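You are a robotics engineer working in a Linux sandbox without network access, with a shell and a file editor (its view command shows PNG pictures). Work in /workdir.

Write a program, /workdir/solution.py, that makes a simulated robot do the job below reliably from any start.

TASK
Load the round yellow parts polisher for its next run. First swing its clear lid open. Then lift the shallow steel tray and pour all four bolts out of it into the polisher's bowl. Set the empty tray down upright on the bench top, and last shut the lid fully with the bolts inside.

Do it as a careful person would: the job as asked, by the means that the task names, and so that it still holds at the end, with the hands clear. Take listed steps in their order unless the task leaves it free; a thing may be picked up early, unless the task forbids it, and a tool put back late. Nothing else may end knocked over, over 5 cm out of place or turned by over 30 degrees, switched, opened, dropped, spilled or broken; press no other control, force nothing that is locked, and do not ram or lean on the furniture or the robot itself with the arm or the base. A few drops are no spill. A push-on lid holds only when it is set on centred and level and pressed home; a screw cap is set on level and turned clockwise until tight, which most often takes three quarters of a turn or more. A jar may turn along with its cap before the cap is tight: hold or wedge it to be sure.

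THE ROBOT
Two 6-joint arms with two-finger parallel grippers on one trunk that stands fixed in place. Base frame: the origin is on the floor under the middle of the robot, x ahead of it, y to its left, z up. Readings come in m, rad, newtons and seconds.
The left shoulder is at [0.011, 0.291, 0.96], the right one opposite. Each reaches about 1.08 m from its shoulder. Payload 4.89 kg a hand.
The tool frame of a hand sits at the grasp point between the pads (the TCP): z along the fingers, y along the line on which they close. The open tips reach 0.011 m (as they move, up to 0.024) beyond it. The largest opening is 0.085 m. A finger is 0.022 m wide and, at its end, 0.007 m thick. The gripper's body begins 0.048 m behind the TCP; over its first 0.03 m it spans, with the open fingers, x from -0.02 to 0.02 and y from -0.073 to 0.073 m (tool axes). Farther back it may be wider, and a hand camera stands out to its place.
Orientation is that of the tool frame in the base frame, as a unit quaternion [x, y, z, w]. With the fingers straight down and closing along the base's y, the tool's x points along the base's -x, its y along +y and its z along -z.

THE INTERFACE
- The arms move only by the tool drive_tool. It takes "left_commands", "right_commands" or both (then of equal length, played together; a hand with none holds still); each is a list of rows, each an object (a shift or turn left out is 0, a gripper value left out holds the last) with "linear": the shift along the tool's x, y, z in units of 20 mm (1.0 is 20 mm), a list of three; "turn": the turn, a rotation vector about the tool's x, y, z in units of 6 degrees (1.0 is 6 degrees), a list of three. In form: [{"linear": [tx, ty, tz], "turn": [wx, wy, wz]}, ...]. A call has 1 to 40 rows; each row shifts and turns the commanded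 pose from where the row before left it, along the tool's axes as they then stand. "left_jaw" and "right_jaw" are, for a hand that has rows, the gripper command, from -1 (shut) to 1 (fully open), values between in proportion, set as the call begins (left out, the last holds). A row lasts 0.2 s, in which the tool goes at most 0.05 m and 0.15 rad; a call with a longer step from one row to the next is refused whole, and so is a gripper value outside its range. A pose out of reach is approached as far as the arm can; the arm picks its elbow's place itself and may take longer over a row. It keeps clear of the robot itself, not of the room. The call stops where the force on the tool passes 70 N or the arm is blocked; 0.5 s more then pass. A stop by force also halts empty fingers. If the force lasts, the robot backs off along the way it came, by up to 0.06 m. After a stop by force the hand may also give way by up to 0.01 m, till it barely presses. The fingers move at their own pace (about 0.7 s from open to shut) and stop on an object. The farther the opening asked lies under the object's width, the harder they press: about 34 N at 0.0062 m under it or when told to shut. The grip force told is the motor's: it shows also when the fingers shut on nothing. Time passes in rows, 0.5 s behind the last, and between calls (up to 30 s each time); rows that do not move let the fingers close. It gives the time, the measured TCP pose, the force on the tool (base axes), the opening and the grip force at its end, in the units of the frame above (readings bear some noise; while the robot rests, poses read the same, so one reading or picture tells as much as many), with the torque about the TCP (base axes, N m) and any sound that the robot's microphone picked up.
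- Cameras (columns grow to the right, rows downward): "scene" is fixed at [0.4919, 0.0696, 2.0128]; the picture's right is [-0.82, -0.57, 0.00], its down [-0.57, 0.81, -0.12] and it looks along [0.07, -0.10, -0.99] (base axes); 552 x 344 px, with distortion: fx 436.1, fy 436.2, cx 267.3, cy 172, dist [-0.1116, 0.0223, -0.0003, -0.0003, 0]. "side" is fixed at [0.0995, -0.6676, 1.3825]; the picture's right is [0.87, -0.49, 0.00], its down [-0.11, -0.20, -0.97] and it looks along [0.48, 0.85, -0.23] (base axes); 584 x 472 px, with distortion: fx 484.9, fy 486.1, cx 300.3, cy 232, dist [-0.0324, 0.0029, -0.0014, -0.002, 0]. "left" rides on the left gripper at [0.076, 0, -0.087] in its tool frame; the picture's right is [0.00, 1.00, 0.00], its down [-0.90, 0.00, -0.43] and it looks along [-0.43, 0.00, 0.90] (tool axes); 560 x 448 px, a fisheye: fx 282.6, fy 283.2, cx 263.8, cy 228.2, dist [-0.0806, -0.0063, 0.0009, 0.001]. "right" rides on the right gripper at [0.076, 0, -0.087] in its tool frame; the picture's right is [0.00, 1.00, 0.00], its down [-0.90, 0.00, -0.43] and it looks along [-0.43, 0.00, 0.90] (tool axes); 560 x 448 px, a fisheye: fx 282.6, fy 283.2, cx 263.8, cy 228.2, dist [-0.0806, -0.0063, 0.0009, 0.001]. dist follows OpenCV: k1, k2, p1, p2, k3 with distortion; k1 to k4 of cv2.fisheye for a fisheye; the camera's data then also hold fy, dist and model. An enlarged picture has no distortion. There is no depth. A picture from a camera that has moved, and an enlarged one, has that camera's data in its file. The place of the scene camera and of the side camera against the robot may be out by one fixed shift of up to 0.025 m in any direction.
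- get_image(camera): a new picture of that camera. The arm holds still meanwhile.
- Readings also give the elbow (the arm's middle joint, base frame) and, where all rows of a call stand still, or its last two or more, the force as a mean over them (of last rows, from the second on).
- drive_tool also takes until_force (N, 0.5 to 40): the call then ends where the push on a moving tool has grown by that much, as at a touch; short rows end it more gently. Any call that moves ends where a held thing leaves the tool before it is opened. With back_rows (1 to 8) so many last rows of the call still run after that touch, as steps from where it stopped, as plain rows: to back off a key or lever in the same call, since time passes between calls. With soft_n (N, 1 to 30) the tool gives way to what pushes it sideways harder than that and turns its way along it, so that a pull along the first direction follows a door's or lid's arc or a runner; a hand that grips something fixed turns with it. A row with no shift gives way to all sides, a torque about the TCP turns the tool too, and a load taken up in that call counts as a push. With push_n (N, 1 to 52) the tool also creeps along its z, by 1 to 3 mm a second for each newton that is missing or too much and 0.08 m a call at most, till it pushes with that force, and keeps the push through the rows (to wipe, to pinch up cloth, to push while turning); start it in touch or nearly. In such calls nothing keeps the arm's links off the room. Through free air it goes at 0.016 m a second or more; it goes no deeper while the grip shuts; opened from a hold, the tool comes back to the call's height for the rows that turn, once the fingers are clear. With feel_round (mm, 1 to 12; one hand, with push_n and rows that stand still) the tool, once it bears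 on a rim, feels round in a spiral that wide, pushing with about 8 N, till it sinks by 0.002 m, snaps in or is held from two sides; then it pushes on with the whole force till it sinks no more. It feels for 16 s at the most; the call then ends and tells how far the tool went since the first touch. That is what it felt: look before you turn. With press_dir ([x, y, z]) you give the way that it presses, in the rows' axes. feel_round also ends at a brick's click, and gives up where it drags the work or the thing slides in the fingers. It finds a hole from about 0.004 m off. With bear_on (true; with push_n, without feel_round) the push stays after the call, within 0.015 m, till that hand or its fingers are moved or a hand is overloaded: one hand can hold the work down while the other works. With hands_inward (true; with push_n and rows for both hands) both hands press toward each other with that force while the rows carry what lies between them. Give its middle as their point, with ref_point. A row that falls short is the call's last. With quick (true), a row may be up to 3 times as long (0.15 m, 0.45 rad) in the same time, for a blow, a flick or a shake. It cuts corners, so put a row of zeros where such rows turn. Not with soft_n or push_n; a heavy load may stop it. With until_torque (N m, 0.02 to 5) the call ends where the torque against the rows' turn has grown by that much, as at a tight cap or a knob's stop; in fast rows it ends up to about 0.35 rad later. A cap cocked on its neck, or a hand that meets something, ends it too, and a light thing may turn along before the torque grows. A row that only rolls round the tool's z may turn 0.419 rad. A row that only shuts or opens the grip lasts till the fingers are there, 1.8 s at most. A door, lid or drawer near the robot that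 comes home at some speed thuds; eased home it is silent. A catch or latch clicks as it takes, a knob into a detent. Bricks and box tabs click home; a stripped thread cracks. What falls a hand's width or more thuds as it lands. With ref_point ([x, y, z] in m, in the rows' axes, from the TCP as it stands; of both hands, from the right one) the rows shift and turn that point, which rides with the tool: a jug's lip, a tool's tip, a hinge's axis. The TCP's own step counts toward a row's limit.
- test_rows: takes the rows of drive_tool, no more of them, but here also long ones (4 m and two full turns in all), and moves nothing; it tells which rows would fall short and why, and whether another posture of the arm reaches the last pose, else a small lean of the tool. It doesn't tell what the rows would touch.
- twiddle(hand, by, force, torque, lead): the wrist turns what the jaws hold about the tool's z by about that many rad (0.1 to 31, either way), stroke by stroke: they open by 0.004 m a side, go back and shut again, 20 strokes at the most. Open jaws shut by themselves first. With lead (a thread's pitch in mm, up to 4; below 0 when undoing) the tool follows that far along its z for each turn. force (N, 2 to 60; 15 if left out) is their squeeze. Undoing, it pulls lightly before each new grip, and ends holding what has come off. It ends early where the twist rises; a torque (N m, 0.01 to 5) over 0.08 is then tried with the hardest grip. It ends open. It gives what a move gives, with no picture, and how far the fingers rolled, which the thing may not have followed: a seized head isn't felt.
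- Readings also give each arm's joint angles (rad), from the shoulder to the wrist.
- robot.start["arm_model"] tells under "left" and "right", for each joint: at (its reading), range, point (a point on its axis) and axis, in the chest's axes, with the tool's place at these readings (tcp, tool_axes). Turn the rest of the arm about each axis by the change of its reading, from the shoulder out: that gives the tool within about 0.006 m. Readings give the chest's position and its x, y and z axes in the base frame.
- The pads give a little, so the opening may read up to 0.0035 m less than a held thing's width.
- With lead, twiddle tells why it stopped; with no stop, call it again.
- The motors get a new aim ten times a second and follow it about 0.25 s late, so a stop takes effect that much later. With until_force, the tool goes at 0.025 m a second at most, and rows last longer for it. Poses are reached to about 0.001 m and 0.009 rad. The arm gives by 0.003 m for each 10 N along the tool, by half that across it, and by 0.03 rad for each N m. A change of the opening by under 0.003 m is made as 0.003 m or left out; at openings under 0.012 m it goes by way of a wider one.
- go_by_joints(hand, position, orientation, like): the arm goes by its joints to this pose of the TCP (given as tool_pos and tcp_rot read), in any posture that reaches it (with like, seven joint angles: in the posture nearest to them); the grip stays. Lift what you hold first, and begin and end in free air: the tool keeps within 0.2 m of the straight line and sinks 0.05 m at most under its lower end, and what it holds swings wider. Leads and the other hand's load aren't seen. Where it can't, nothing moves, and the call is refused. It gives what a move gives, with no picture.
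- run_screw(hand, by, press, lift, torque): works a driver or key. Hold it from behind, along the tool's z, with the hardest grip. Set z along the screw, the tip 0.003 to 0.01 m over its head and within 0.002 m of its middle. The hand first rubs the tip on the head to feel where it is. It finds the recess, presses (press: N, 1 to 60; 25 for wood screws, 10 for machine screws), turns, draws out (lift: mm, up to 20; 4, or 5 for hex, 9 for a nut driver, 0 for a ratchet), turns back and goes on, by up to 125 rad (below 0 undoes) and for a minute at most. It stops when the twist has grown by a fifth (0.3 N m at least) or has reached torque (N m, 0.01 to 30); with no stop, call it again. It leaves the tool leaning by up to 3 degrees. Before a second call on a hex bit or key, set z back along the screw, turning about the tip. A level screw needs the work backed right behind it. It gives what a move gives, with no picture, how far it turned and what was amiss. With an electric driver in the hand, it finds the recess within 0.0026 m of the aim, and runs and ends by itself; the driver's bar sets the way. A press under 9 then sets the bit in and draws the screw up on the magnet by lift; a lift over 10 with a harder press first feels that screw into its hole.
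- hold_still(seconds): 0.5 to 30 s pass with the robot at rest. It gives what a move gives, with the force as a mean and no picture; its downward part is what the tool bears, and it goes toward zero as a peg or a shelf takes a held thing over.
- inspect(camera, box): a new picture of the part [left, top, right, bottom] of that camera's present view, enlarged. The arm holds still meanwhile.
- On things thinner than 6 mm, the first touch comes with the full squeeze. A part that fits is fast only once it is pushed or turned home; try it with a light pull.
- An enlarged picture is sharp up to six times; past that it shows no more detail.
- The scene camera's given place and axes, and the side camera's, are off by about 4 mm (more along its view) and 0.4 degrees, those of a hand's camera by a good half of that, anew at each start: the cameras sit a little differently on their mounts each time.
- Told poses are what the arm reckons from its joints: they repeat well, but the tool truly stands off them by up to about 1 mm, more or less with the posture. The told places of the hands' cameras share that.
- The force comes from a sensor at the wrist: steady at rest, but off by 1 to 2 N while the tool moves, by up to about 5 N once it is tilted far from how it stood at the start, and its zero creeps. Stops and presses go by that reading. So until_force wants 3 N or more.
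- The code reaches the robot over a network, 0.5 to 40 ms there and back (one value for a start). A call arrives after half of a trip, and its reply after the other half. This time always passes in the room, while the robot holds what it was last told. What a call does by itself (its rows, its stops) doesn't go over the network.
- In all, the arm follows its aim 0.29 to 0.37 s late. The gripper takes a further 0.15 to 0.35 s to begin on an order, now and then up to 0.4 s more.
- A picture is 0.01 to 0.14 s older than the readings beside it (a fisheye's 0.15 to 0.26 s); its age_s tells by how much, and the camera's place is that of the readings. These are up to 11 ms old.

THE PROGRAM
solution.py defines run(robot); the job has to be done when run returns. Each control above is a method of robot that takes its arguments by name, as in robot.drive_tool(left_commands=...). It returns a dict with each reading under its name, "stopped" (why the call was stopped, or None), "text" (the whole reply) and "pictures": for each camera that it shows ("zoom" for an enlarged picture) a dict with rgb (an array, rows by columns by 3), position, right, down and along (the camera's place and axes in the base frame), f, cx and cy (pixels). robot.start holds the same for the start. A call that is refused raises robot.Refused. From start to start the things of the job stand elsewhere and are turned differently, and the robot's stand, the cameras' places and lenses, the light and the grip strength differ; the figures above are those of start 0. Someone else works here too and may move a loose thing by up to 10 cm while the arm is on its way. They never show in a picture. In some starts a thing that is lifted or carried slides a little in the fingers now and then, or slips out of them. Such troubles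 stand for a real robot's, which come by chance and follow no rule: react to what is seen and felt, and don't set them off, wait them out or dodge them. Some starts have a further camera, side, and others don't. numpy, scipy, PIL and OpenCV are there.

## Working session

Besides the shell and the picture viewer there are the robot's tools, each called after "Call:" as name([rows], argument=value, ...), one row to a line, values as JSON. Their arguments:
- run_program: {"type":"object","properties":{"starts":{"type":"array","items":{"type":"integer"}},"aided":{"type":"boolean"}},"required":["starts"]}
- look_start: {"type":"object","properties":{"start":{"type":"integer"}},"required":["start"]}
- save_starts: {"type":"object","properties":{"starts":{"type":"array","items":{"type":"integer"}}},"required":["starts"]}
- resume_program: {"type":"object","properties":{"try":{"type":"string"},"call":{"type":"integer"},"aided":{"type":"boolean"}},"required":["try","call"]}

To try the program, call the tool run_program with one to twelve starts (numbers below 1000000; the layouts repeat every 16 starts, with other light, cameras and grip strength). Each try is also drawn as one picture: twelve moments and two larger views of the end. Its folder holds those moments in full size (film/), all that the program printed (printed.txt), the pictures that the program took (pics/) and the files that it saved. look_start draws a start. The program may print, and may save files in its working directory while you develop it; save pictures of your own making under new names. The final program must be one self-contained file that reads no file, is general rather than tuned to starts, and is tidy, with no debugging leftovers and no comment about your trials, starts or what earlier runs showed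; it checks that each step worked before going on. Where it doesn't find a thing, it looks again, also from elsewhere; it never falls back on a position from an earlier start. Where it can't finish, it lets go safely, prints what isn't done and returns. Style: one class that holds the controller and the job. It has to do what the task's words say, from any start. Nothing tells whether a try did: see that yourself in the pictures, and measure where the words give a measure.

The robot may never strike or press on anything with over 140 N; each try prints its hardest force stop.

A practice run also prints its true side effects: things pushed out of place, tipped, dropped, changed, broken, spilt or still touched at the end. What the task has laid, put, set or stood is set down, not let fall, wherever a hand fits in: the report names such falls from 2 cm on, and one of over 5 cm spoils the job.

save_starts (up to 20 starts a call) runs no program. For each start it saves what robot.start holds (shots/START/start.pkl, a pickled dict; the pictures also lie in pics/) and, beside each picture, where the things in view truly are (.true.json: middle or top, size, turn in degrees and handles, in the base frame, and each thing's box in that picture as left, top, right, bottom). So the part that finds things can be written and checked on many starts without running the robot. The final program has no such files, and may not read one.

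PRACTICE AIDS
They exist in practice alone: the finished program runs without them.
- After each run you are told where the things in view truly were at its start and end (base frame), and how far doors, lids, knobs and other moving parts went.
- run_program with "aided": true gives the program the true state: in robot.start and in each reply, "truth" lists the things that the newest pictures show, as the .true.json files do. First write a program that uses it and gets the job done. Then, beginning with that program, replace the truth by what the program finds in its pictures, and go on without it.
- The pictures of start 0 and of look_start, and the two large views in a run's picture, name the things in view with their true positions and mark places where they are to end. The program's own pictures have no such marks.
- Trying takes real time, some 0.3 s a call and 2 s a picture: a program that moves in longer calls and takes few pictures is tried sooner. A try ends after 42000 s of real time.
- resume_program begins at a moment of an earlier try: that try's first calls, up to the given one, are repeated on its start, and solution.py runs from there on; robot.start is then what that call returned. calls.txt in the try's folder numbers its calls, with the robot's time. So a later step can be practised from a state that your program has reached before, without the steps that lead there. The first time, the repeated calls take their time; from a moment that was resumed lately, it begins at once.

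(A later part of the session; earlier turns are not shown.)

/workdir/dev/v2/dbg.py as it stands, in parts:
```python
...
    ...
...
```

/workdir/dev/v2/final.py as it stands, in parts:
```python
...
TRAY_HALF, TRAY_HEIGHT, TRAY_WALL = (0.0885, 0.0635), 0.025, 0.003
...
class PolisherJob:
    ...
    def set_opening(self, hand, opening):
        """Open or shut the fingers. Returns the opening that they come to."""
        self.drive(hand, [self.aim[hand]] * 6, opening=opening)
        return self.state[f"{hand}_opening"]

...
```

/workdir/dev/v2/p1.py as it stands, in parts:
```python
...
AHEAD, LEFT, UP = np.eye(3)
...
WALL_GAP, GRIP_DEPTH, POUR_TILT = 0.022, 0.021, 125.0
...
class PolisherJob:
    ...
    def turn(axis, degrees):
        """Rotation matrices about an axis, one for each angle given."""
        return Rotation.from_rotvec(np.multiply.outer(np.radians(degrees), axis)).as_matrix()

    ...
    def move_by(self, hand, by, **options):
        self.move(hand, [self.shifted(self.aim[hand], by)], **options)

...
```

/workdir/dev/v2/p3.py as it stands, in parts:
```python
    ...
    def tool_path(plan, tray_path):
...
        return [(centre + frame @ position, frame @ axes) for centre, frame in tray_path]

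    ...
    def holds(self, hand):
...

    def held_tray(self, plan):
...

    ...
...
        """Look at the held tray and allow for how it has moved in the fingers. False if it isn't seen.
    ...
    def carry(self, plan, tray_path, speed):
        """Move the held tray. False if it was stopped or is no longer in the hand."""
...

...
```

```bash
        self.move_by(hand, -0.07 * self.aim[hand][1][:, 2])
        return pressed

    def bolts_in_bowl(self):
        """Count the bolts from above the bowl; from other places too, if some may be hidden."""
        hand, camera, _ = self.choose_lid_hand()
        count = 0
        for back, aside, height in ((0.01, 0.06, 0.15), (0.04, 0.02, 0.13), (0.02, 0.1, 0.14)):
            view = self.facing(camera, [-back, -aside * camera, height], 60.0)
            if count < BOLTS and self.ease(hand, [view]) > 0:
                self.travel(hand, view)
                count = max(count, self.count_bolts(self.look(hand)))
        return count

    # ------------------------------------------------------------------ planning the grip and the pour

    @staticmethod
    def tool_path(plan, tray_path):
        """The tool's poses that hold the tray at these poses."""
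        position, axes = plan.grip
        return [(centre + frame @ position, frame @ axes) for centre, frame in tray_path]

    def tipped(self, plan, ways, tilts):
        """Axes of the tray tipped by so many degrees, with its pouring corner leading the given way."""
        return self.turn(UP, ways) @ self.turn(LEFT, tilts) @ self.turn(UP, -plan.side * plan.skew)

    @staticmethod
    def pour_way(plan, tilts):
        """The heading, in the polisher's frame, toward which the tray pours at these tilts."""
        return plan.side * np.interp(tilts, [0, POUR_TILT], plan.ways)

    def pour_path(self, plan, tilts):
        """Tray poses that tip it over a far corner, kept as low over the bowl as its rim allows.

        Also tells whether that corner stays well inside the bowl.
        """
        lip, way = np.array([plan.half[0], plan.side * plan.half[1], 0]), self.pour_way(plan, tilts)
        frames = self.tipped(plan, way, tilts)
        lips = -0.025 * self.turn(UP, way)[:, :, 0]
        body = (self.tray_outline(plan.half) - lip) @ frames.transpose(0, 2, 1)
        lips[:, 0] = np.minimum(lips[:, 0], 0.075 - body[:, :, 0].max(axis=1))
        body = body + lips[:, None]
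        inside = BOWL_INNER - 0.022 - np.hypot(body[:, :, 0], body[:, :, 1])
        floor = np.clip(0.022 - 1.5 * inside, -0.025, 0.022)
        lips[:, 2] = (floor - body[:, :, 2]).max(axis=1)
        off_centre = np.hypot(lips[:, 0], lips[:, 1]) - np.interp(tilts, [40, 85], [0.075, 0.045])
        path = [(self.at_polisher(at - frame @ lip), self.polisher[1] @ frame) for at, frame in zip(lips, frames)]
        return path, off_centre.max() < 0

    def carry_path(self, start, end, spin):
        """Level way of the tray: up in four poses, across while it spins by so many degrees, and down."""
        height = max(start[0][2], end[0][2]) + 0.008
        if np.linalg.norm(end[0] - start[0]) > 0.12 or abs(spin) > 30:
            height = max(height, self.polisher[0][2] + TRAY_HEIGHT + 0.03)
        leave, arrive = (np.append(pose[0][:2], height) for pose in (start, end))
        level = self.turn(UP, self.heading(start[1]))
        across = [(leave + t * (arrive - leave), self.turn(UP, t * spin) @ level) for t in np.linspace(0, 1, 13)]
        return self.between(start, across[0], 4) + across[1:] + [end]

    def best_carry(self, plan, start, end):
        """The room that the better of the two ways round leaves, and that way."""
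        spin = (self.heading(end[1]) - self.heading(start[1]) + 180) % 360 - 180
        paths = [self.carry_path(start, end, turn) for turn in (spin, spin - np.copysign(360, spin))]
        short, long = (self.ease(plan.hand, self.tool_path(plan, [start] + path)) for path in paths)
        return (short, paths[0]) if short > 0.2 or short >= long else (long, paths[1])

    def way_home(self, plan, place):
        """Way from the end of the pour to just over the place, coming level on the way. None if there is no room."""
        out = self.pour_path(plan, np.linspace(POUR_TILT, 90, 6))[0]
        outline, way, t = self.tray_outline(plan.half), self.pour_way(plan, 90.0), np.linspace(0, 1, 21)
        turn = (self.heading(self.polisher[1].T @ place[1]) + plan.side * plan.skew - way + 180) % 360 - 180
        for spin, power in itertools.product((turn, turn - np.copysign(360, turn)), (2.0, 1.0, 0.6)):
            frames = self.polisher[1] @ self.tipped(plan, way + t * spin, 90 * (1 - t ** power))
            centres = out[-1][0] + np.outer(t, place[0] - out[-1][0])
            body = outline @ frames.transpose(0, 2, 1)
            floor = np.interp(self.from_axis(centres[:, None] + body), [0.135, 0.185], [0.025, -0.07])
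            centres[:, 2] = self.polisher[0][2] + (floor - body[..., 2]).max(axis=1)
            path = out + list(zip(centres, frames)) + [self.shifted(place, 0.03 * UP)]
            if (self.room_distance(centres[:, None] + body).min() > 0.015
                    and self.ease(plan.hand, self.tool_path(plan, path)) > 0.1):
                return path
        return None

    def crowding(self, plan, tray):
        """From 0 to 2: how near other things lie to the outer finger and the knuckle behind it."""
        spots = plan.grip[0] + [[0, -0.015 * plan.side, 0], [-0.04, -0.03 * plan.side, 0]]
        gaps = np.linalg.norm((self.clutter[:, None] - tray[0] - spots @ tray[1].T)[..., :2], axis=-1)
        return np.interp(gaps.min(initial=1.0), [0.015, 0.045], [2.0, 0.0])

    def grips(self, tray):
        """Each way in which a hand can take the tray by a wall.

        The plan's frame for the tray is turned by quarter, so that its x runs along the gripped wall, the
        way that the fingers lean. In that frame the tray has the size half and stands at stand, it lies to the
        left (side +1) or right (-1) of the fingers, and the tool's pose is grip.
        """
        for hand, quarter, side, lean in itertools.product(HANDS, (0.0, 90.0, 180.0, 270.0), (1, -1), (40.0, 25.0)):
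            half = TRAY_HALF[::-1] if quarter % 180 else TRAY_HALF
            along, down = np.sin(np.radians(lean)), np.cos(np.radians(lean))
            position = np.array([-0.015 * along, -side * half[1], 0.024 * down + 0.011 * along - GRIP_DEPTH])
            plan = SimpleNamespace(hand=hand, quarter=quarter, side=side, lean=lean, half=half,
                                   grip=(position, self.axes(self.turn(LEFT, -lean) @ -UP, AHEAD)),
                                   stand=(tray[0], tray[1] @ self.turn(UP, quarter)))
            room = self.ease(hand, self.tool_path(plan, [plan.stand, self.shifted(plan.stand, 0.08 * UP)]))
            if room > 0:
                yield plan, room

    def plan_tray(self, tray):
        """The best grip, with the way to pour from it.

        The pouring corner lies skew degrees off the gripped wall, and ways are the pour's first and last headings.
        """
        best, best_score, tilts = None, -np.inf, np.linspace(0, POUR_TILT, 11)
        pours = list(itertools.product((45.0, 30.0, 60.0), (45.0, 60.0, 75.0, 90.0), (120.0, 135.0, 150.0)))
        for grip, taking in self.grips(tray):
            spot = self.tool_path(grip, [grip.stand])[0][0]
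            failures = sum(np.linalg.norm(spot - other) < 0.04 for other in self.bad_grips)
            merit = 0.5 * (grip.half == TRAY_HALF) + 0.005 * grip.lean - self.crowding(grip, grip.stand) - 2 * failures
            for skew, first, last in pours:
                score = merit - 0.01 * abs(skew - 45)
                needed = max(0, best_score - score)
                if taking <= needed:
                    continue
                plan = SimpleNamespace(**vars(grip), skew=skew, ways=(first, last))
                pour, centred = self.pour_path(plan, tilts)
                room = min(taking, self.ease(plan.hand, self.tool_path(plan, pour))) if centred else -1
                if room > needed:
                    room = min(room, self.best_carry(plan, plan.stand, pour[0])[0])
                if room > needed:
                    best, best_score = plan, score + room
        if best is None:
            raise RuntimeError("there is no way to take the tray and pour it")
        return best

    def resting_places(self, plan):
        """Free places at or near the tray's first one, those farther in from the bench's edge first."""
        heading = self.heading(self.home[1]) + plan.quarter
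        axes = max(self.turn(UP, [heading, heading + 180]), key=lambda axes: axes[:, 0] @ plan.stand[1][:, 0])
        inward, places = self.axes(UP, self.polisher[0] - self.home[0]), []
        for aside, ahead in itertools.product((0, 0.03, -0.03), (0.04, 0.03, 0.02, 0.01, 0)):
            place = self.home[0] + inward @ [ahead, aside, 0], axes
            under = np.all(np.abs((self.clutter - place[0]) @ axes)[:, :2] < np.add(plan.half, 0.025), axis=1)
            free = (self.from_axis(place[0] + self.tray_outline(plan.half) @ axes.T).min() > 0.155
                    and not under.any() and self.crowding(plan, place) < 0.5
                    and self.ease(plan.hand, self.tool_path(plan, [place])) > 0.2)
            if (free or aside == ahead == 0) and all(np.linalg.norm(place[0] - other[0]) > 0.028 for other in places):
                places.append(place)
        return places

    # ------------------------------------------------------------------ taking the tray

    def survey(self):
        """Look down from one place after another for the tray standing on the bench. Returns its pose or None."""
        for spot in ([-0.24, -0.04, 0.2], [-0.2, -0.15, 0.17], [-0.24, 0.08, 0.17], [-0.29, -0.04, 0.24],
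                     [-0.2, 0.2, 0.22], [-0.17, -0.07, 0.15], [-0.27, -0.18, 0.22]):
            view = self.at_polisher(spot), self.polisher[1] @ self.axes(-UP, -AHEAD)
            hands = [hand for hand in HANDS if self.ease(hand, [view]) > 0]
            if not hands:
                continue
            hand = min(hands, key=lambda hand: np.linalg.norm(self.aim[hand][0] - view[0]))
            self.travel(hand, view)
            picture = self.look(hand)
            seen = self.see_polisher(picture)
            if seen and self.from_axis(seen[0]) > 0.02:
                self.polisher = seen
            tray = self.see_tray(picture, self.at_polisher([-0.2, 0, TRAY_HEIGHT - RIM_HEIGHT]), 0.38)
            if tray:
                self.clutter = np.vstack([self.clutter, self.see_clutter(picture, tray)])
                return tray
        return None

    def take_tray(self):
        """Grip the tray by a wall and raise it just off the bench. Returns the plan of the grip and the pour."""
        for attempt in range(10):
            tray = self.survey()
            if tray is None:
                raise RuntimeError("the tray isn't to be seen standing on the bench")
            plan = self.plan_tray(tray)
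            grip = self.tool_path(plan, [plan.stand])[0]
            self.travel(plan.hand, self.shifted(grip, 0.1 * UP), WALL_GAP)
            if not self.line_up(plan):
                print("The tray isn't seen where it was; looking for it again.")
                self.move_by(plan.hand, 0.06 * UP)
            elif not self.pinch(plan):
                print("The grip on the tray didn't take; trying again.")
                self.let_go(plan.hand)
            elif self.askew(plan) and attempt < 4:
                print("The tray hangs askew in the fingers; setting it down to grip it anew.")
                self.put_down(plan)
            else:
                return plan
            self.bad_grips.append(grip[0])
        raise RuntimeError("the tray can't be gripped")

    def line_up(self, plan):
        """Come down over the wall, looking again at each stop. False if the tray is no longer seen there."""
        quarter = self.turn(UP, plan.quarter)
        for _ in range(4):
            centre, frame = plan.stand
            seen = self.see_tray(self.look(plan.hand), centre, 0.23, [(centre, frame @ quarter.T)])
            if seen is None:
                return False
            error = (seen[0] - centre) * [1, 1, 0]
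            twist = (self.heading(frame.T @ seen[1] @ quarter) + 90) % 180 - 90
            if np.linalg.norm(error) > 0.025 or abs(twist) > 8:
                return False
            plan.stand = centre + error, frame @ self.turn(UP, twist)
            over = self.shifted(self.tool_path(plan, [plan.stand])[0], 0.035 * UP)
            if np.linalg.norm(over[0] - self.aim[plan.hand][0]) < 0.006:
                return True
            self.move(plan.hand, [over], speed=0.1)
        return False

    def pinch(self, plan):
        """Feel for the tray's floor, shut the fingers on the wall and lift. True if the hand then bears the tray."""
        hand, grip = plan.hand, self.tool_path(plan, [plan.stand])[0]
        if self.drive(hand, [self.shifted(grip, 0.03 * UP), self.shifted(grip, 0.02 * UP)], until_force=5):
            return False
        self.drive(hand, [self.shifted(grip, -0.008 * UP)], speed=0.01, until_force=4)
        self.move_by(hand, 0.002 * UP)
        unloaded = self.settle(hand)
        self.set_opening(hand, 0)
        plan.stand, plan.bias, plan.sunk = self.held_tray(plan), None, 0.0
        if not (self.holds(hand) and self.follow_slide(plan)):
            return False
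        self.move_by(hand, 0.012 * UP, speed=0.03)
        weight = (unloaded - self.settle(hand))[2]
        if weight < 1.2 or not self.holds(hand):
            self.drive(hand, [self.shifted(self.aim[hand], -0.012 * UP)], until_force=4)
            return False
        self.holding = plan
        self.home = self.home or (plan.stand[0], plan.stand[1] @ self.turn(UP, -plan.quarter))
        return True

    def holds(self, hand):
        """Whether the fingers stand as far apart as the tray's wall is thick."""
        return 0.0012 < self.state[f"{hand}_opening"] < 0.0055

    def held_tray(self, plan):
        position, axes = self.aim[plan.hand]
        frame = axes @ plan.grip[1].T
        return position - frame @ plan.grip[0], frame

    def askew(self, plan):
        """Whether the tray stood on something when it was gripped, or the finger did."""
        return plan.stand[0][2] > self.home[0][2] + 0.004 or self.tilt(self.held_tray(plan)[1]) > 3

    def follow_slide(self, plan):
        """Look at the held tray and allow for how it has moved in the fingers. False if it isn't seen.

        The first look at a fresh grip measures the camera's bias. The plan also notes how far the tray
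        has sunk since then, and whether it is loaded with a bolt.
        """
        picture, (centre, frame) = self.look(plan.hand), self.held_tray(plan)
        expected = centre if plan.bias is None else centre + frame @ plan.bias
        pose, _, seen = self.fit_tray(picture, (expected, frame), plan.half, (0.005, 0.0015, 0.007), (1, 2.5, 0.5))
        plan.loaded = self.bolts_left(picture, pose, plan.half)
        if seen:
            slide = (pose[0] - expected) @ frame
            if plan.bias is None:
                plan.bias, slide = slide, np.zeros(3)
            back = self.turn(LEFT, -np.degrees(Rotation.from_matrix(frame.T @ pose[1]).as_rotvec()[1]))
            plan.grip = back @ (plan.grip[0] - slide * [1, 0, 1]), back @ plan.grip[1]
            plan.sunk -= slide[2]
        return seen

    # ------------------------------------------------------------------ pouring and setting down

    def carry(self, plan, tray_path, speed):
        """Move the held tray. False if it was stopped or is no longer in the hand."""
        return not self.drive(plan.hand, self.tool_path(plan, tray_path), speed=speed) and self.holds(plan.hand)

    def pour(self, plan, most_sunk):
        """Tip the tray over the bowl, if it still sits well in the fingers there. True if it was seen to be empty."""
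        tilts = np.linspace(0, POUR_TILT, 51)
        path, steep = self.pour_path(plan, tilts)[0], np.searchsorted(tilts, 87)
        way = self.best_carry(plan, self.held_tray(plan), path[0])[1]
        home = self.way_home(plan, self.resting_places(plan)[0])
        if not (self.carry(plan, way[:4], 0.04) and self.carry(plan, way[4:], 0.12)
                and self.follow_slide(plan) and plan.sunk < most_sunk):
            return False
        empty = False
        if self.carry(plan, path[:steep:2], 0.1) and self.carry(plan, path[steep:], 0.06):
            for shake in ([], [path[-5], path[-1]] * 3, [path[-8], path[-1]] * 3):
                if empty or not self.carry(plan, shake, 0.2):
                    break
                self.follow_slide(plan)
                empty = not plan.loaded
        if self.holds(plan.hand):
            back = path[np.abs(tilts - self.tilt(self.held_tray(plan)[1])).argmin()::-2] + path[:1]
            self.carry(plan, home if empty and home else back, 0.2)
        return empty

    def put_down(self, plan):
        """Lower the tray till the bench bears it, and let go. True if it came to stand at the bench's height."""
        hand, flat = plan.hand, False
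        for place in self.resting_places(plan)[:3]:
            over, held = self.shifted(place, 0.03 * UP), self.held_tray(plan)
            if self.holds(hand) and np.linalg.norm(held[0] - over[0]) > 0.01:
                self.carry(plan, self.best_carry(plan, held, over)[1], 0.15)
            if not self.holds(hand):
                print("The tray slipped out of the fingers.")
                break
            below = self.tool_path(plan, [self.shifted(place, -0.012 * UP)])
            if self.drive(hand, below, speed=0.02, until_force=4) and self.holds(hand):
                self.follow_slide(plan)
                flat = self.held_tray(plan)[0][2] < place[0][2] + 0.007
            if flat:
                break
        self.let_go(hand)
        return flat

    def let_go(self, hand):
        self.set_opening(hand, WALL_GAP)
        self.holding = None
        self.move_by(hand, 0.03 * UP, speed=0.05)
        self.move_by(hand, 0.07 * UP)

    def empty_tray(self):
        """Pour and set down, taking the tray anew whenever it has slid or slipped."""
        empty = False
        for attempt in range(8):
            plan = self.take_tray()
            empty = empty or self.pour(plan, 0.005 if attempt < 3 else 0.01)
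            if self.put_down(plan) and empty:
                return
            print("The tray doesn't stand flat yet" if empty else "The tray isn't poured yet", "- taking it anew.")
            if attempt:
                self.bad_grips.append(self.aim[plan.hand][0] - 0.1 * UP)
        raise RuntimeError("the tray doesn't come to stand flat" if empty else "the tray doesn't empty")

    # ------------------------------------------------------------------ the job

    def open_lid(self):
        angle = self.study_polisher()
        for force in (15, 15, 25, 40):
            if angle < LID_OPEN - 8:
                self.raise_lid(angle, force)
                angle = self.study_polisher()
        if angle < LID_OPEN - 8:
            raise RuntimeError("the lid doesn't stay open")
        self.done.add(OPENING)

    def load_bowl(self):
        """Empty the tray into the bowl, then see that it stands on the bench and that the bolts lie inside."""
        for _ in range(2):
            self.done.discard(SETTING_DOWN)
            self.empty_tray()
            if self.survey():
                self.done.add(SETTING_DOWN)
            count = self.bolts_in_bowl()
            if count == BOLTS:
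                self.done.add(POURING)
                return
        if count < BOLTS - 1:
            raise RuntimeError(f"only {count} of the bolts are seen in the bowl")
        print(f"The tray is empty, but only {count} bolts can be told apart in the bowl; one may lie under the others.")

    def shut_lid(self):
        angle = self.study_polisher()
        if abs(angle - LID_OPEN) < 4:
            angle = LID_OPEN
        for force in (8, 8, 18, 33):
            pressed = self.lower_lid(angle, force)
            angle = self.study_polisher()
            if pressed and angle < 1.5:
                self.done.add(SHUTTING)
                return
        raise RuntimeError("the lid doesn't shut")

    def work(self):
        self.find_polisher()
        self.open_lid()
        self.load_bowl()
        self.shut_lid()

    def withdraw(self):
        """Set down what is still held, and take both hands away from the bench."""
        if self.holding:
            self.put_down(self.holding)
        for hand in HANDS:
            self.park(hand)

    def run(self):
        for part in (self.work, self.withdraw):
            try:
                part()
            except (RuntimeError, self.robot.Refused) as trouble:
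                print(f"Stopped: {trouble}.")
        missing = [step for step in STEPS if step not in self.done]
        print(f"Not done, or not seen to be done: {'; '.join(missing)}." if missing else "Done.")


def run(robot):
    PolisherJob(robot).run()
EOF
cat > dev/v2/dbg.py <<'EOF'


# ---- practice wrapper
import pickle
class Dbg(PolisherJob):
    log=[]; n=0
    def d(self,*a):
        np.set_printoptions(precision=4,suppress=True,linewidth=250,legacy='1.25')
        self.log.append(' '.join(str(x) for x in (self.state['clock'],)+a)); open('log.txt','w').write('\n'.join(self.log)+'\n')
    def drive(self,hand,path,*a,**k):
        r=super().drive(hand,path,*a,**k); s=self.state
        self.d('   ',hand,s[hand+'_tool_pos'],'F',s[hand+'_force'],'M',s[hand+'_moment'],'op',s[hand+'_opening'],(r or '')[:70]); return r
    def settle(self,hand):
        r=super().settle(hand); self.d('    settle',r,hand+'_mean force' in self.state); return r
    def look(self,hand):
        p=super().look(hand); self.n+=1
        pickle.dump(dict(p,polisher=self.polisher,opening=self.state[hand+'_opening'],tool=self.measured(hand)),open(f'{self.n:02d}_look.pkl','wb')); return p
    def fit_tray(self,picture,pose,half,shift,swing):
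        r=super().fit_tray(picture,pose,half,shift,swing)
        if swing[0]: self.d('fit',self.n,(r[0][0]-pose[0])@pose[1]*1000,np.degrees(Rotation.from_matrix(pose[1].T@r[0][1]).as_rotvec()),round(r[1],2),r[2])
        return r
    def follow_slide(self,plan):
        r=super().follow_slide(plan); self.d('  sunk',round(plan.sunk*1000,1),'loaded',plan.loaded,'z over home',self.home and round((self.held_tray(plan)[0][2]-self.home[0][2])*1000,1)); return r
    def plan_tray(self,tray):
        p=super().plan_tray(tray); self.d('plan',tray[0],round(self.heading(tray[1])),p.hand,p.quarter,p.side,p.lean,p.skew,p.ways); return p
for _n in 'see_lid_angle count_bolts pinch line_up pour put_down lower_lid askew'.split():
    def _w(n):
        def f(self,*a,**k):
            r=getattr(PolisherJob,n)(self,*a,**k); self.d(n,r); return r
        return f
    setattr(Dbg,_n,_w(_n))
def run(robot):
    Dbg(robot).run()
EOF
cat > dev/mk.sh <<'EOF'
cd /workdir/dev/v2 && cat p1.py p2.py p3.py > final.py && cat final.py $1 > ../../solution.py && python3 -m pyflakes final.py; python3 -c "import ast;ast.parse(open('/workdir/solution.py').read())"; awk 'length>120{print FILENAME": "FNR" "length}' final.py; wc -l final.py
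EOF
cp solution.py dev/v1_solution.py; sh dev/mk.sh dbg.py
```

```text
1013 final.py
python3.13: No module named pyflakes
```

```bash
cd /workdir/dev/v2; python3 - <<'EOF'
s=open('p3.py').read()
s=s.replace('''        self.set_opening(hand, 0)
        plan.stand, plan.bias, plan.sunk = self.held_tray(plan), None, 0.0
        if not (self.holds(hand) and self.follow_slide(plan)):
''','''        opening = self.set_opening(hand, 0)
        plan.stand, plan.bias, plan.sunk = self.held_tray(plan), None, 0.0
        if not (self.holds(hand) and opening < TRAY_WALL + 0.0025 and self.follow_slide(plan)):
''')
s=s.replace('''        """Whether the fingers stand as far apart as the tray's wall is thick."""
        return 0.0012 < self.state[f"{hand}_opening"] < 0.0055
''','''        """Whether something keeps the shut fingers apart."""
        return self.state[f"{hand}_opening"] > 0.0012
''')
s=s.replace('''            print("The tray doesn't stand flat yet" if empty else "The tray isn't poured yet", "- taking it anew.")
''','''            print(f"The tray isn't {'standing flat' if empty else 'empty'} yet; taking it anew.")
''')
s=s.replace("except (RuntimeError, self.robot.Refused) as trouble:","except Exception as trouble:")
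open('p3.py','w').write(s)
EOF
sed -i 's/ && python3 -m pyflakes final.py//' ../mk.sh; sh ../mk.sh dbg.py
cat > ../rep.sh <<'EOF'
for d in /workdir/runs/$1_start*; do echo "== ${d##*/} $(wc -l < $d/calls.txt) calls: $(tr '\n' '|' < $d/printed.txt)"; [ -f $d/log.txt ] && grep -E " (sunk|count_bolts|see_lid_angle) " $d/log.txt | awk '{ if ($2=="sunk") printf "%s/%s/%s ",$3,substr($5,1,1),$NF; else printf "%s=%s ",substr($2,1,3),$3} END{print ""}'; done
EOF
```

```text
1013 final.py
```

Call:
run_program(starts=[23,32,33,34,35,36])

```text
start 23: the program ran to its end; ended at 187 s after 67 calls; force stops 0; side effects: none; picture: runs/014_start23/film.png
truly, at the start (base frame, m): polisher lid middle [0.811, 0.08, 1.049], turned to -0.0 degrees (shut 0.0, open 95.0); steel parts tray middle [0.59, -0.067, 0.912], turned -94.0 degrees; polisher bowl top [0.82, 0.08, 0.984], turned -90.0 degrees; cover bolt middle [0.572, -0.006, 0.907], turned -4.0 degrees; cover bolt middle [0.571, -0.028, 0.907], turned 2.0 degrees; cover bolt middle [0.569, -0.05, 0.907], turned -4.0 degrees; cover bolt middle [0.568, -0.072, 0.907], turned 2.0 degrees; wash bench top top [0.725, 0.5, 0.9], turned -90.0 degrees
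truly, at the end (base frame, m): polisher lid middle [0.811, 0.08, 1.049], turned to -0.0 degrees (shut 0.0, open 95.0); steel parts tray middle [0.591, -0.076, 0.912], turned -93.0 degrees; polisher bowl top [0.82, 0.08, 0.984], turned -90.0 degrees; cover bolt middle [0.782, 0.041, 0.987], turned 101.0 degrees; cover bolt middle [0.868, 0.023, 0.987], turned -69.0 degrees; cover bolt middle [0.857, 0.013, 0.991], turned -170.0 degrees; cover bolt middle [0.812, 0.031, 0.987], turned -165.0 degrees; wash bench top top [0.725, 0.5, 0.9], turned -90.0 degrees
truly, parts that move: polisher lid turns from 0 (shut) to 95 (open) degrees: -0 at the start, -0 to 95 on the way, -0 at the end; polisher switch turns from -12 (shut) to 12 (open) degrees: -12 at the start, -12 to -12 on the way, -12 at the end; polisher disc turns from 0 (shut) to 360 (open) degrees: -0 at the start, -0.1 to -0 on the way, -0.1 at the end; ultrasonic start key slides from 0 (shut) to 4 (open) mm: -0 at the start, -0 to -0 on the way, -0 at the end; eight millimetre o-rings drawer slides from 0 (shut) to 115 (open) mm: 0 at the start, 0 to 0 on the way, 0 at the end; eighteen millimetre o-rings drawer slides from 0 (shut) to 115 (open) mm: -0 at the start, -0 to -0 on the way, -0 at the end; twenty millimetre oil seals drawer slides from 0 (shut) to 115 (open) mm: 0 at the start, 0 to 0 on the way, 0 at the end; ten millimetre sump rings drawer slides from 0 (shut) to 115 (open) mm: 0 at the start, 0 to 0 on the way, 0 at the end
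Done.

start 32: the program ran to its end; ended at 196 s after 69 calls; force stops 0; side effects: none; picture: runs/014_start32/film.png
truly, at the start (base frame, m): polisher lid middle [0.711, 0.03, 1.049], turned to -0.0 degrees (shut 0.0, open 95.0); steel parts tray middle [0.474, -0.035, 0.912], turned 117.0 degrees; polisher bowl top [0.72, 0.03, 0.984], turned -90.0 degrees; cover bolt middle [0.521, -0.078, 0.907], turned -153.0 degrees; cover bolt middle [0.511, -0.059, 0.907], turned -147.0 degrees; cover bolt middle [0.501, -0.039, 0.907], turned -153.0 degrees; cover bolt middle [0.491, -0.02, 0.907], turned -147.0 degrees; wash bench top top [0.625, 0.45, 0.9], turned -90.0 degrees
truly, at the end (base frame, m): polisher lid middle [0.711, 0.03, 1.049], turned to -0.0 degrees (shut 0.0, open 95.0); steel parts tray middle [0.504, -0.027, 0.912], turned 117.0 degrees; cover bolt middle [0.703, 0.007, 0.989], turned -101.0 degrees; cover bolt middle [0.69, 0.045, 0.987], turned -74.0 degrees; cover bolt middle [0.667, 0.033, 0.987], turned 92.0 degrees; cover bolt middle [0.759, -0.004, 0.988], turned -63.0 degrees; wash bench top top [0.625, 0.45, 0.9], turned -90.0 degrees
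truly, parts that move: polisher lid turns from 0 (shut) to 95 (open) degrees: -0 at the start, -0 to 93.7 on the way, -0 at the end; polisher switch turns from -12 (shut) to 12 (open) degrees: -12 at the start, -12 to -12 on the way, -12 at the end; polisher disc turns from 0 (shut) to 360 (open) degrees: -0 at the start, -0 to -0 on the way, 0 at the end; ultrasonic start key slides from 0 (shut) to 4 (open) mm: -0 at the start, -0 to -0 on the way, -0 at the end; eight millimetre o-rings drawer slides from 0 (shut) to 115 (open) mm: 0 at the start, 0 to 0 on the way, 0 at the end; eighteen millimetre o-rings drawer slides from 0 (shut) to 115 (open) mm: -0 at the start, -0 to -0 on the way, -0 at the end
Done.

start 33: the program ran to its end; ended at 201 s after 69 calls; force stops 0; side effects: none; picture: runs/014_start33/film.png
truly, at the start (base frame, m): polisher lid middle [0.761, 0.03, 1.049], turned to -0.0 degrees (shut 0.0, open 95.0); steel parts tray middle [0.496, 0.076, 0.912], turned 169.0 degrees; polisher bowl top [0.77, 0.03, 0.984], turned -90.0 degrees; cover bolt middle [0.559, 0.086, 0.907], turned -101.0 degrees; cover bolt middle [0.537, 0.091, 0.907], turned -95.0 degrees; cover bolt middle [0.516, 0.095, 0.907], turned -101.0 degrees; cover bolt middle [0.494, 0.099, 0.907], turned -95.0 degrees; wash bench top top [0.675, 0.45, 0.9], turned -90.0 degrees
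truly, at the end (base frame, m): polisher lid middle [0.761, 0.03, 1.049], turned to -0.0 degrees (shut 0.0, open 95.0); steel parts tray middle [0.502, 0.075, 0.912], turned 169.0 degrees; polisher bowl top [0.77, 0.03, 0.984], turned -90.0 degrees; cover bolt middle [0.748, 0.006, 0.994], turned -90.0 degrees; cover bolt middle [0.733, -0.018, 0.989], turned -88.0 degrees; cover bolt middle [0.743, -0.013, 0.988], turned -85.0 degrees; cover bolt middle [0.751, -0.005, 0.992], turned -121.0 degrees; wash bench top top [0.675, 0.45, 0.9], turned -90.0 degrees
truly, parts that move: polisher lid turns from 0 (shut) to 95 (open) degrees: -0 at the start, -0 to 91.9 on the way, -0 at the end; polisher switch turns from -12 (shut) to 12 (open) degrees: -12 at the start, -12 to -12 on the way, -12 at the end; polisher disc turns from 0 (shut) to 360 (open) degrees: -0 at the start, -0 to -0 on the way, -0 at the end; ultrasonic start key slides from 0 (shut) to 4 (open) mm: -0 at the start, -0 to -0 on the way, -0 at the end; eight millimetre o-rings drawer slides from 0 (shut) to 115 (open) mm: 0 at the start, 0 to 0 on the way, 0 at the end; eighteen millimetre o-rings drawer slides from 0 (shut) to 115 (open) mm: -0 at the start, -0 to -0 on the way, -0 at the end; twenty millimetre oil seals drawer slides from 0 (shut) to 115 (open) mm: 0 at the start, 0 to 0 on the way, 0 at the end
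Done.

start 34: the program ran to its end; ended at 191 s after 69 calls; force stops 0; side effects: none; picture: runs/014_start34/film.png
truly, at the start (base frame, m): polisher lid middle [0.811, 0.08, 1.049], turned to -0.0 degrees (shut 0.0, open 95.0); steel parts tray middle [0.555, -0.077, 0.912], turned 179.0 degrees; polisher bowl top [0.82, 0.08, 0.984], turned -90.0 degrees; cover bolt middle [0.615, -0.056, 0.907], turned -91.0 degrees; cover bolt middle [0.593, -0.056, 0.907], turned -85.0 degrees; cover bolt middle [0.571, -0.055, 0.907], turned -91.0 degrees; cover bolt middle [0.549, -0.055, 0.907], turned -85.0 degrees; wash bench top top [0.725, 0.5, 0.9], turned -90.0 degrees
truly, at the end (base frame, m): polisher lid middle [0.811, 0.08, 1.049], turned to -0.0 degrees (shut 0.0, open 95.0); steel parts tray middle [0.589, -0.058, 0.912], turned 180.0 degrees; cover bolt middle [0.806, 0.097, 0.987], turned -175.0 degrees; cover bolt middle [0.807, 0.121, 0.992], turned 90.0 degrees; cover bolt middle [0.815, 0.12, 0.988], turned 42.0 degrees; cover bolt middle [0.825, 0.147, 0.988], turned 3.0 degrees; wash bench top top [0.725, 0.5, 0.9], turned -90.0 degrees
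truly, parts that move: polisher lid turns from 0 (shut) to 95 (open) degrees: -0 at the start, -0 to 92 on the way, -0 at the end; polisher switch turns from -12 (shut) to 12 (open) degrees: -12 at the start, -12 to -12 on the way, -12 at the end; polisher disc turns from 0 (shut) to 360 (open) degrees: -0 at the start, -0 to -0 on the way, -0 at the end; ultrasonic start key slides from 0 (shut) to 4 (open) mm: -0 at the start, -0 to -0 on the way, -0 at the end; eight millimetre o-rings drawer slides from 0 (shut) to 115 (open) mm: 0 at the start, 0 to 0 on the way, 0 at the end; eighteen millimetre o-rings drawer slides from 0 (shut) to 115 (open) mm: -0 at the start, -0 to -0 on the way, -0 at the end; twenty millimetre oil seals drawer slides from 0 (shut) to 115 (open) mm: 0 at the start, 0 to 0 on the way, 0 at the end; ten millimetre sump rings drawer slides from 0 (shut) to 115 (open) mm: 0 at the start, 0 to 0 on the way, 0 at the end
Done.

start 35: the program ran to its end; ended at 196 s after 69 calls; force stops 0; side effects: none; picture: runs/014_start35/film.png
truly, at the start (base frame, m): polisher lid middle [0.761, 0.08, 1.049], turned to -0.0 degrees (shut 0.0, open 95.0); steel parts tray middle [0.479, -0.004, 0.912], turned 147.0 degrees; polisher bowl top [0.77, 0.08, 0.984], turned -90.0 degrees; cover bolt middle [0.541, -0.019, 0.907], turned -123.0 degrees; cover bolt middle [0.523, -0.007, 0.907], turned -117.0 degrees; cover bolt middle [0.504, 0.005, 0.907], turned -123.0 degrees; cover bolt middle [0.486, 0.018, 0.907], turned -117.0 degrees; wash bench top top [0.675, 0.5, 0.9], turned -90.0 degrees
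truly, at the end (base frame, m): polisher lid middle [0.761, 0.08, 1.049], turned to -0.0 degrees (shut 0.0, open 95.0); steel parts tray middle [0.517, 0.01, 0.912], turned 147.0 degrees; polisher bowl top [0.77, 0.08, 0.984], turned -90.0 degrees; cover bolt middle [0.716, 0.112, 0.988], turned 133.0 degrees; cover bolt middle [0.736, 0.046, 0.989], turned -157.0 degrees; cover bolt middle [0.699, 0.088, 0.988], turned 159.0 degrees; cover bolt middle [0.726, 0.091, 0.988], turned 168.0 degrees; wash bench top top [0.675, 0.5, 0.9], turned -90.0 degrees
truly, parts that move: polisher lid turns from 0 (shut) to 95 (open) degrees: -0 at the start, -0 to 93.7 on the way, -0 at the end; polisher switch turns from -12 (shut) to 12 (open) degrees: -12 at the start, -12 to -12 on the way, -12 at the end; polisher disc turns from 0 (shut) to 360 (open) degrees: -0 at the start, -0 to -0 on the way, -0 at the end; ultrasonic start key slides from 0 (shut) to 4 (open) mm: -0 at the start, -0 to -0 on the way, -0 at the end; eight millimetre o-rings drawer slides from 0 (shut) to 115 (open) mm: 0 at the start, 0 to 0 on the way, 0 at the end; eighteen millimetre o-rings drawer slides from 0 (shut) to 115 (open) mm: -0 at the start, -0 to -0 on the way, -0 at the end
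Done.

start 36: the program ran to its end; ended at 199 s after 69 calls; force stops 0; side effects: none; picture: runs/014_start36/film.png
truly, at the start (base frame, m): polisher lid middle [0.711, 0.03, 1.049], turned to -0.0 degrees (shut 0.0, open 95.0); steel parts tray middle [0.447, -0.076, 0.912], turned 155.0 degrees; polisher bowl top [0.72, 0.03, 0.984], turned -90.0 degrees; cover bolt middle [0.511, -0.081, 0.907], turned -115.0 degrees; cover bolt middle [0.49, -0.072, 0.907], turned -109.0 degrees; cover bolt middle [0.471, -0.063, 0.907], turned -115.0 degrees; cover bolt middle [0.45, -0.054, 0.907], turned -109.0 degrees; wash bench top top [0.625, 0.45, 0.9], turned -90.0 degrees
truly, at the end (base frame, m): polisher lid middle [0.711, 0.03, 1.049], turned to -0.0 degrees (shut 0.0, open 95.0); steel parts tray middle [0.476, -0.065, 0.912], turned 155.0 degrees; polisher bowl top [0.72, 0.03, 0.984], turned -90.0 degrees; cover bolt middle [0.691, 0.027, 0.987], turned -42.0 degrees; cover bolt middle [0.703, 0.056, 0.987], turned 111.0 degrees; cover bolt middle [0.692, -0.006, 0.988], turned -132.0 degrees; cover bolt middle [0.685, -0.043, 0.988], turned 158.0 degrees; wash bench top top [0.625, 0.45, 0.9], turned -90.0 degrees
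truly, parts that move: polisher lid turns from 0 (shut) to 95 (open) degrees: -0 at the start, -0 to 94.3 on the way, -0 at the end; polisher switch turns from -12 (shut) to 12 (open) degrees: -12 at the start, -12 to -12 on the way, -12 at the end; polisher disc turns from 0 (shut) to 360 (open) degrees: -0 at the start, -0 to -0 on the way, -0 at the end; ultrasonic start key slides from 0 (shut) to 4 (open) mm: -0 at the start, -0 to -0 on the way, -0 at the end; eight millimetre o-rings drawer slides from 0 (shut) to 115 (open) mm: 0 at the start, 0 to 0 on the way, 0 at the end; eighteen millimetre o-rings drawer slides from 0 (shut) to 115 (open) mm: -0 at the start, -0 to -0 on the way, -0 at the end
Done.
```

```bash
cd /workdir; sh dev/rep.sh 014; grep -h settle runs/014_start23/log.txt | head -3; grep -E " (fit|sunk|plan) " runs/014_start23/log.txt | cut -c1-150; grep -E " (fit|sunk|plan) " runs/014_start33/log.txt | cut -c1-150
```

```text
== 014_start23 67 calls: Done.|
see=0.0 see=94.5 0.0/T/None 1.9/T/164.9 1.0/F/182.2 -1.2/F/1.4 cou=4 see=95.5 see=0.0 
== 014_start32 69 calls: Done.|
see=0.0 see=90.5 0.0/T/None -1.6/T/167.0 2.0/F/183.8 0.5/F/0.2 cou=4 see=93.5 see=0.0 
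== 014_start33 69 calls: Done.|
see=0.0 see=90.0 0.0/T/None 1.2/T/167.7 0.8/F/185.2 -2.0/F/2.3 cou=4 see=89.5 see=0.0 
== 014_start34 69 calls: Done.|
see=0.0 see=92.5 0.0/T/None 2.9/T/165.2 -0.7/F/183.0 1.0/F/-0.2 cou=4 see=90.0 see=0.0 
== 014_start35 69 calls: Done.|
see=-0.5 see=93.5 0.0/T/None -0.1/T/166.0 1.3/F/189.7 -0.6/F/1.1 cou=4 see=93.5 see=0.0 
== 014_start36 69 calls: Done.|
see=0.0 see=94.0 0.0/T/None 0.7/T/166.7 2.6/F/184.9 0.3/F/0.6 cou=4 see=94.5 see=-0.5 
9.6     settle [0.13 1.55 0.2 ] True
15.8     settle [0.4  3.67 1.88] True
45.9     settle [0.59 3.31 1.5 ] True
54.6 plan [ 0.5855 -0.067   0.9213] 85 left 180.0 -1 40.0 45.0 (90.0, 150.0)
76.8 fit 7 [ 1.1056  0.344  -9.7785] [ 0.5722 -0.776   0.3829] 0.81 True
76.8   sunk 0.0 loaded True z over home None
91.5 fit 8 [-1.1391  0.3527 -1.8596] [0.5921 0.3309 0.089 ] 0.81 True
91.5   sunk 1.9 loaded True z over home 164.9
107.6 fit 9 [0.2079 0.7127 0.8564] [ 0.0757 -0.841   0.4114] 0.77 True
107.6   sunk 1.0 loaded False z over home 182.2
119.0 fit 10 [5.5032 0.6357 2.191 ] [ 0.6445 -1.0764  0.3976] 0.82 True
119.0   sunk -1.2 loaded False z over home 1.4
54.1 plan [0.492  0.0746 0.9257] 169 right 180.0 -1 40.0 45.0 (45.0, 120.0)
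82.5 fit 7 [0.0258 0.0552 0.4383] [-0.0517 -0.6958 -0.1091] 0.77 True
82.5   sunk 0.0 loaded True z over home None
94.9 fit 8 [ 0.4714 -0.9105 -1.2418] [-0.3765  1.0015  0.0232] 0.8 True
94.9   sunk 1.2 loaded True z over home 167.7
111.1 fit 9 [-0.8441 -0.014   0.4806] [0.3266 0.5867 0.155 ] 0.75 True
111.1   sunk 0.8 loaded False z over home 185.2
123.1 fit 10 [ 7.235  -0.3879  2.7897] [-0.4694 -0.7984 -0.0261] 0.77 True
123.1   sunk -2.0 loaded False z over home 2.3
```

View /workdir/runs/014_start33/film.png

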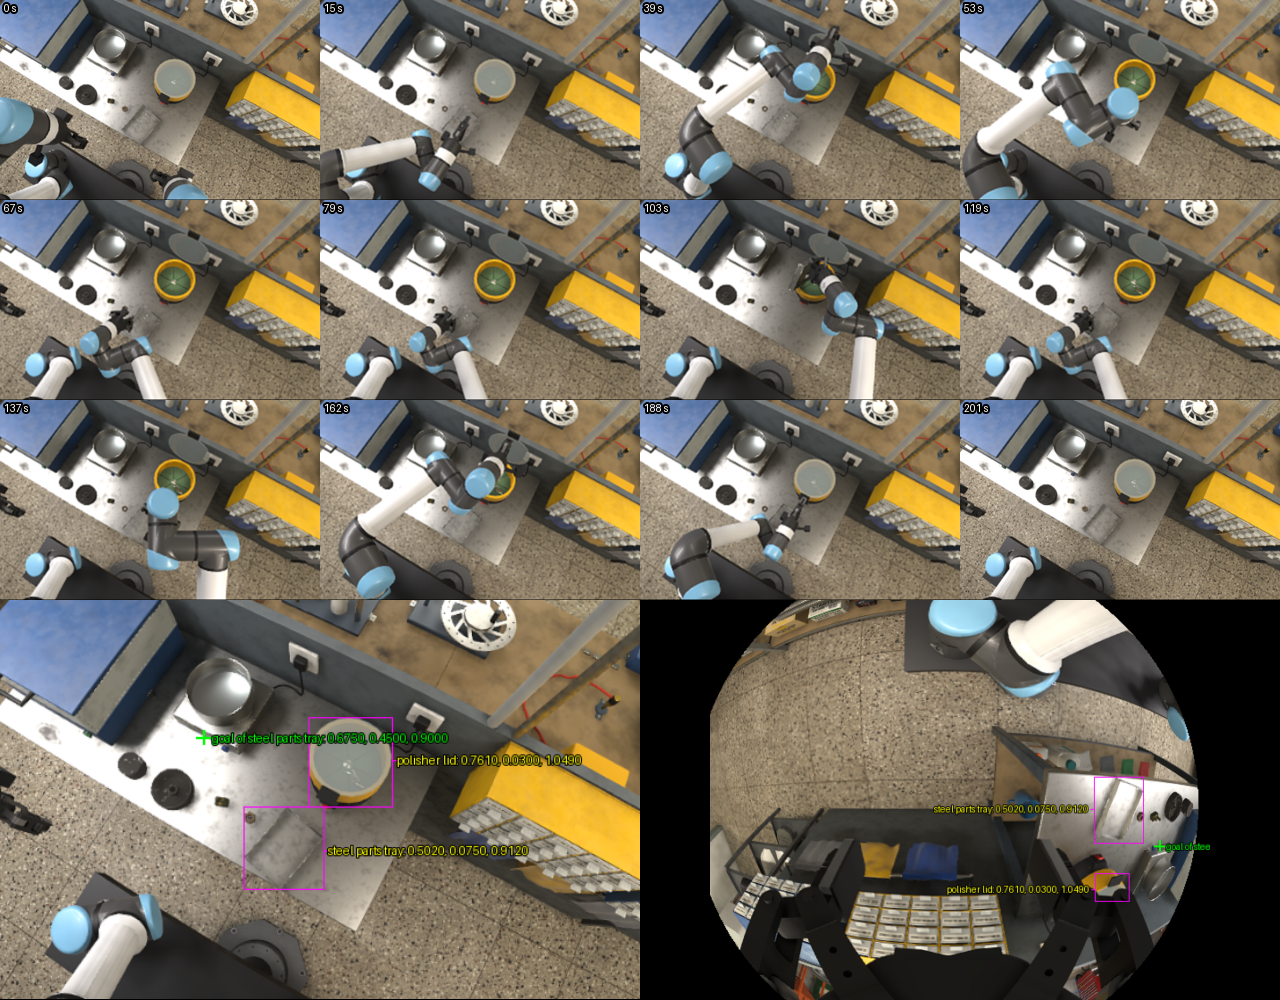

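```bash
cd /workdir/dev/v2; cat > t_nut.py <<'EOF'

class T(Dbg):
    first=True; fake=True
    def survey(self):
        t=super().survey()
        if self.fake and t:
            self.fake=False; self.d('FAKE SURVEY')
            return t[0]+[0.01,-0.07,0], t[1]@self.turn(UP,15.0)
        return t
    def pour(self,plan,m):
        if not self.first: return super().pour(plan,m)
        self.first=False
        c,F=self.held_tray(plan)
        near=self.clutter[np.argsort(np.linalg.norm((self.clutter-c)[:,:2],axis=1))[:30]].mean(axis=0)
        loc=(near-c)@F; self.d('NUT',near,loc)
        k=int(self.state['left_joint angles'][0]*1e3+self.aim['left'][0][2]*1e4+self.aim['right'][0][0]*1e4)
        inside=INSIDE
        shift=F@np.array([0,loc[1]-np.sign(loc[1])*(plan.half[1]-inside),0])
        self.carry(plan,[(c+0.025*UP,F),(c+shift+0.025*UP,F)],0.05)
        self.drive(plan.hand,self.tool_path(plan,[(c+shift-0.02*UP,F)]),speed=0.02,until_force=4)
        self.set_opening(plan.hand,WALL_GAP); self.move_by(plan.hand,0.05*UP,speed=0.05); self.set_opening(plan.hand,0)
        return False
def run(robot):
    T(robot).run()
EOF
(cat dbg.py; echo "INSIDE=0.02"; cat t_nut.py) > x.py; sh ../mk.sh x.py
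```

```text
1013 final.py
```

Call:
run_program(starts=[33,27])

```text
start 33: the program ran to its end; ended at 335 s after 131 calls; force stops 0; side effects: none; picture: runs/015_start33/film.png
truly, at the start (base frame, m): polisher lid middle [0.761, 0.03, 1.049], turned to -0.0 degrees (shut 0.0, open 95.0); steel parts tray middle [0.496, 0.076, 0.912], turned 169.0 degrees; polisher bowl top [0.77, 0.03, 0.984], turned -90.0 degrees; cover bolt middle [0.559, 0.086, 0.907], turned -101.0 degrees; cover bolt middle [0.537, 0.091, 0.907], turned -95.0 degrees; cover bolt middle [0.516, 0.095, 0.907], turned -101.0 degrees; cover bolt middle [0.494, 0.099, 0.907], turned -95.0 degrees; wash bench top top [0.675, 0.45, 0.9], turned -90.0 degrees
truly, at the end (base frame, m): polisher lid middle [0.761, 0.03, 1.049], turned to -0.0 degrees (shut 0.0, open 95.0); steel parts tray middle [0.507, 0.074, 0.912], turned 170.0 degrees; polisher bowl top [0.77, 0.03, 0.984], turned -90.0 degrees; cover bolt middle [0.746, 0.016, 0.989], turned 69.0 degrees; cover bolt middle [0.718, 0.005, 0.988], turned -97.0 degrees; cover bolt middle [0.713, 0.029, 0.991], turned -179.0 degrees; cover bolt middle [0.707, 0.034, 0.988], turned -147.0 degrees; wash bench top top [0.675, 0.45, 0.9], turned -90.0 degrees
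truly, parts that move: polisher lid turns from 0 (shut) to 95 (open) degrees: -0 at the start, -0 to 92 on the way, -0 at the end; polisher switch turns from -12 (shut) to 12 (open) degrees: -12 at the start, -12 to -12 on the way, -12 at the end; polisher disc turns from 0 (shut) to 360 (open) degrees: -0 at the start, -0 to 0.1 on the way, 0.1 at the end; ultrasonic start key slides from 0 (shut) to 4 (open) mm: -0 at the start, -0 to -0 on the way, -0 at the end; eight millimetre o-rings drawer slides from 0 (shut) to 115 (open) mm: 0 at the start, 0 to 0 on the way, 0 at the end; eighteen millimetre o-rings drawer slides from 0 (shut) to 115 (open) mm: -0 at the start, -0 to -0 on the way, -0 at the end; twenty millimetre oil seals drawer slides from 0 (shut) to 115 (open) mm: 0 at the start, 0 to 0 on the way, 0 at the end
The tray isn't seen where it was; looking for it again.
The tray slipped out of the fingers.
The tray isn't empty yet; taking it anew.
The tray hangs askew in the fingers; setting it down to grip it anew.
Done.

start 27: the program ran to its end; ended at 399 s after 165 calls; force stops 0; side effects: none; picture: runs/015_start27/film.png
truly, at the start (base frame, m): polisher lid middle [0.761, 0.08, 1.049], turned to -0.0 degrees (shut 0.0, open 95.0); steel parts tray middle [0.536, 0.098, 0.912], turned 175.0 degrees; polisher bowl top [0.77, 0.08, 0.984], turned -90.0 degrees; cover bolt middle [0.598, 0.114, 0.907], turned -95.0 degrees; cover bolt middle [0.576, 0.116, 0.907], turned -89.0 degrees; cover bolt middle [0.554, 0.118, 0.907], turned -95.0 degrees; cover bolt middle [0.532, 0.12, 0.907], turned -89.0 degrees; wash bench top top [0.675, 0.5, 0.9], turned -90.0 degrees
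truly, at the end (base frame, m): polisher lid middle [0.761, 0.08, 1.049], turned to -0.0 degrees (shut 0.0, open 95.0); steel parts tray middle [0.544, 0.1, 0.912], turned 176.0 degrees; cover bolt middle [0.77, 0.106, 0.988], turned 0.0 degrees; cover bolt middle [0.817, 0.064, 0.988], turned -59.0 degrees; cover bolt middle [0.792, 0.07, 0.988], turned -112.0 degrees; cover bolt middle [0.749, 0.079, 0.988], turned -120.0 degrees; wash bench top top [0.675, 0.5, 0.9], turned -90.0 degrees
truly, parts that move: polisher lid turns from 0 (shut) to 95 (open) degrees: -0 at the start, -0 to 93.4 on the way, -0 at the end; polisher switch turns from -12 (shut) to 12 (open) degrees: -12 at the start, -12 to -12 on the way, -12 at the end; polisher disc turns from 0 (shut) to 360 (open) degrees: -0 at the start, -0 to -0 on the way, -0 at the end; ultrasonic start key slides from 0 (shut) to 4 (open) mm: -0 at the start, -0 to -0 on the way, -0 at the end; eight millimetre o-rings drawer slides from 0 (shut) to 115 (open) mm: 0 at the start, 0 to 0 on the way, 0 at the end; eighteen millimetre o-rings drawer slides from 0 (shut) to 115 (open) mm: -0 at the start, -0 to -0 on the way, -0 at the end; twenty millimetre oil seals drawer slides from 0 (shut) to 115 (open) mm: 0 at the start, 0 to 0 on the way, 0 at the end
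The tray isn't seen where it was; looking for it again.
The tray slipped out of the fingers.
The tray isn't empty yet; taking it anew.
The tray hangs askew in the fingers; setting it down to grip it anew.
The tray isn't empty yet; taking it anew.
Done.
```

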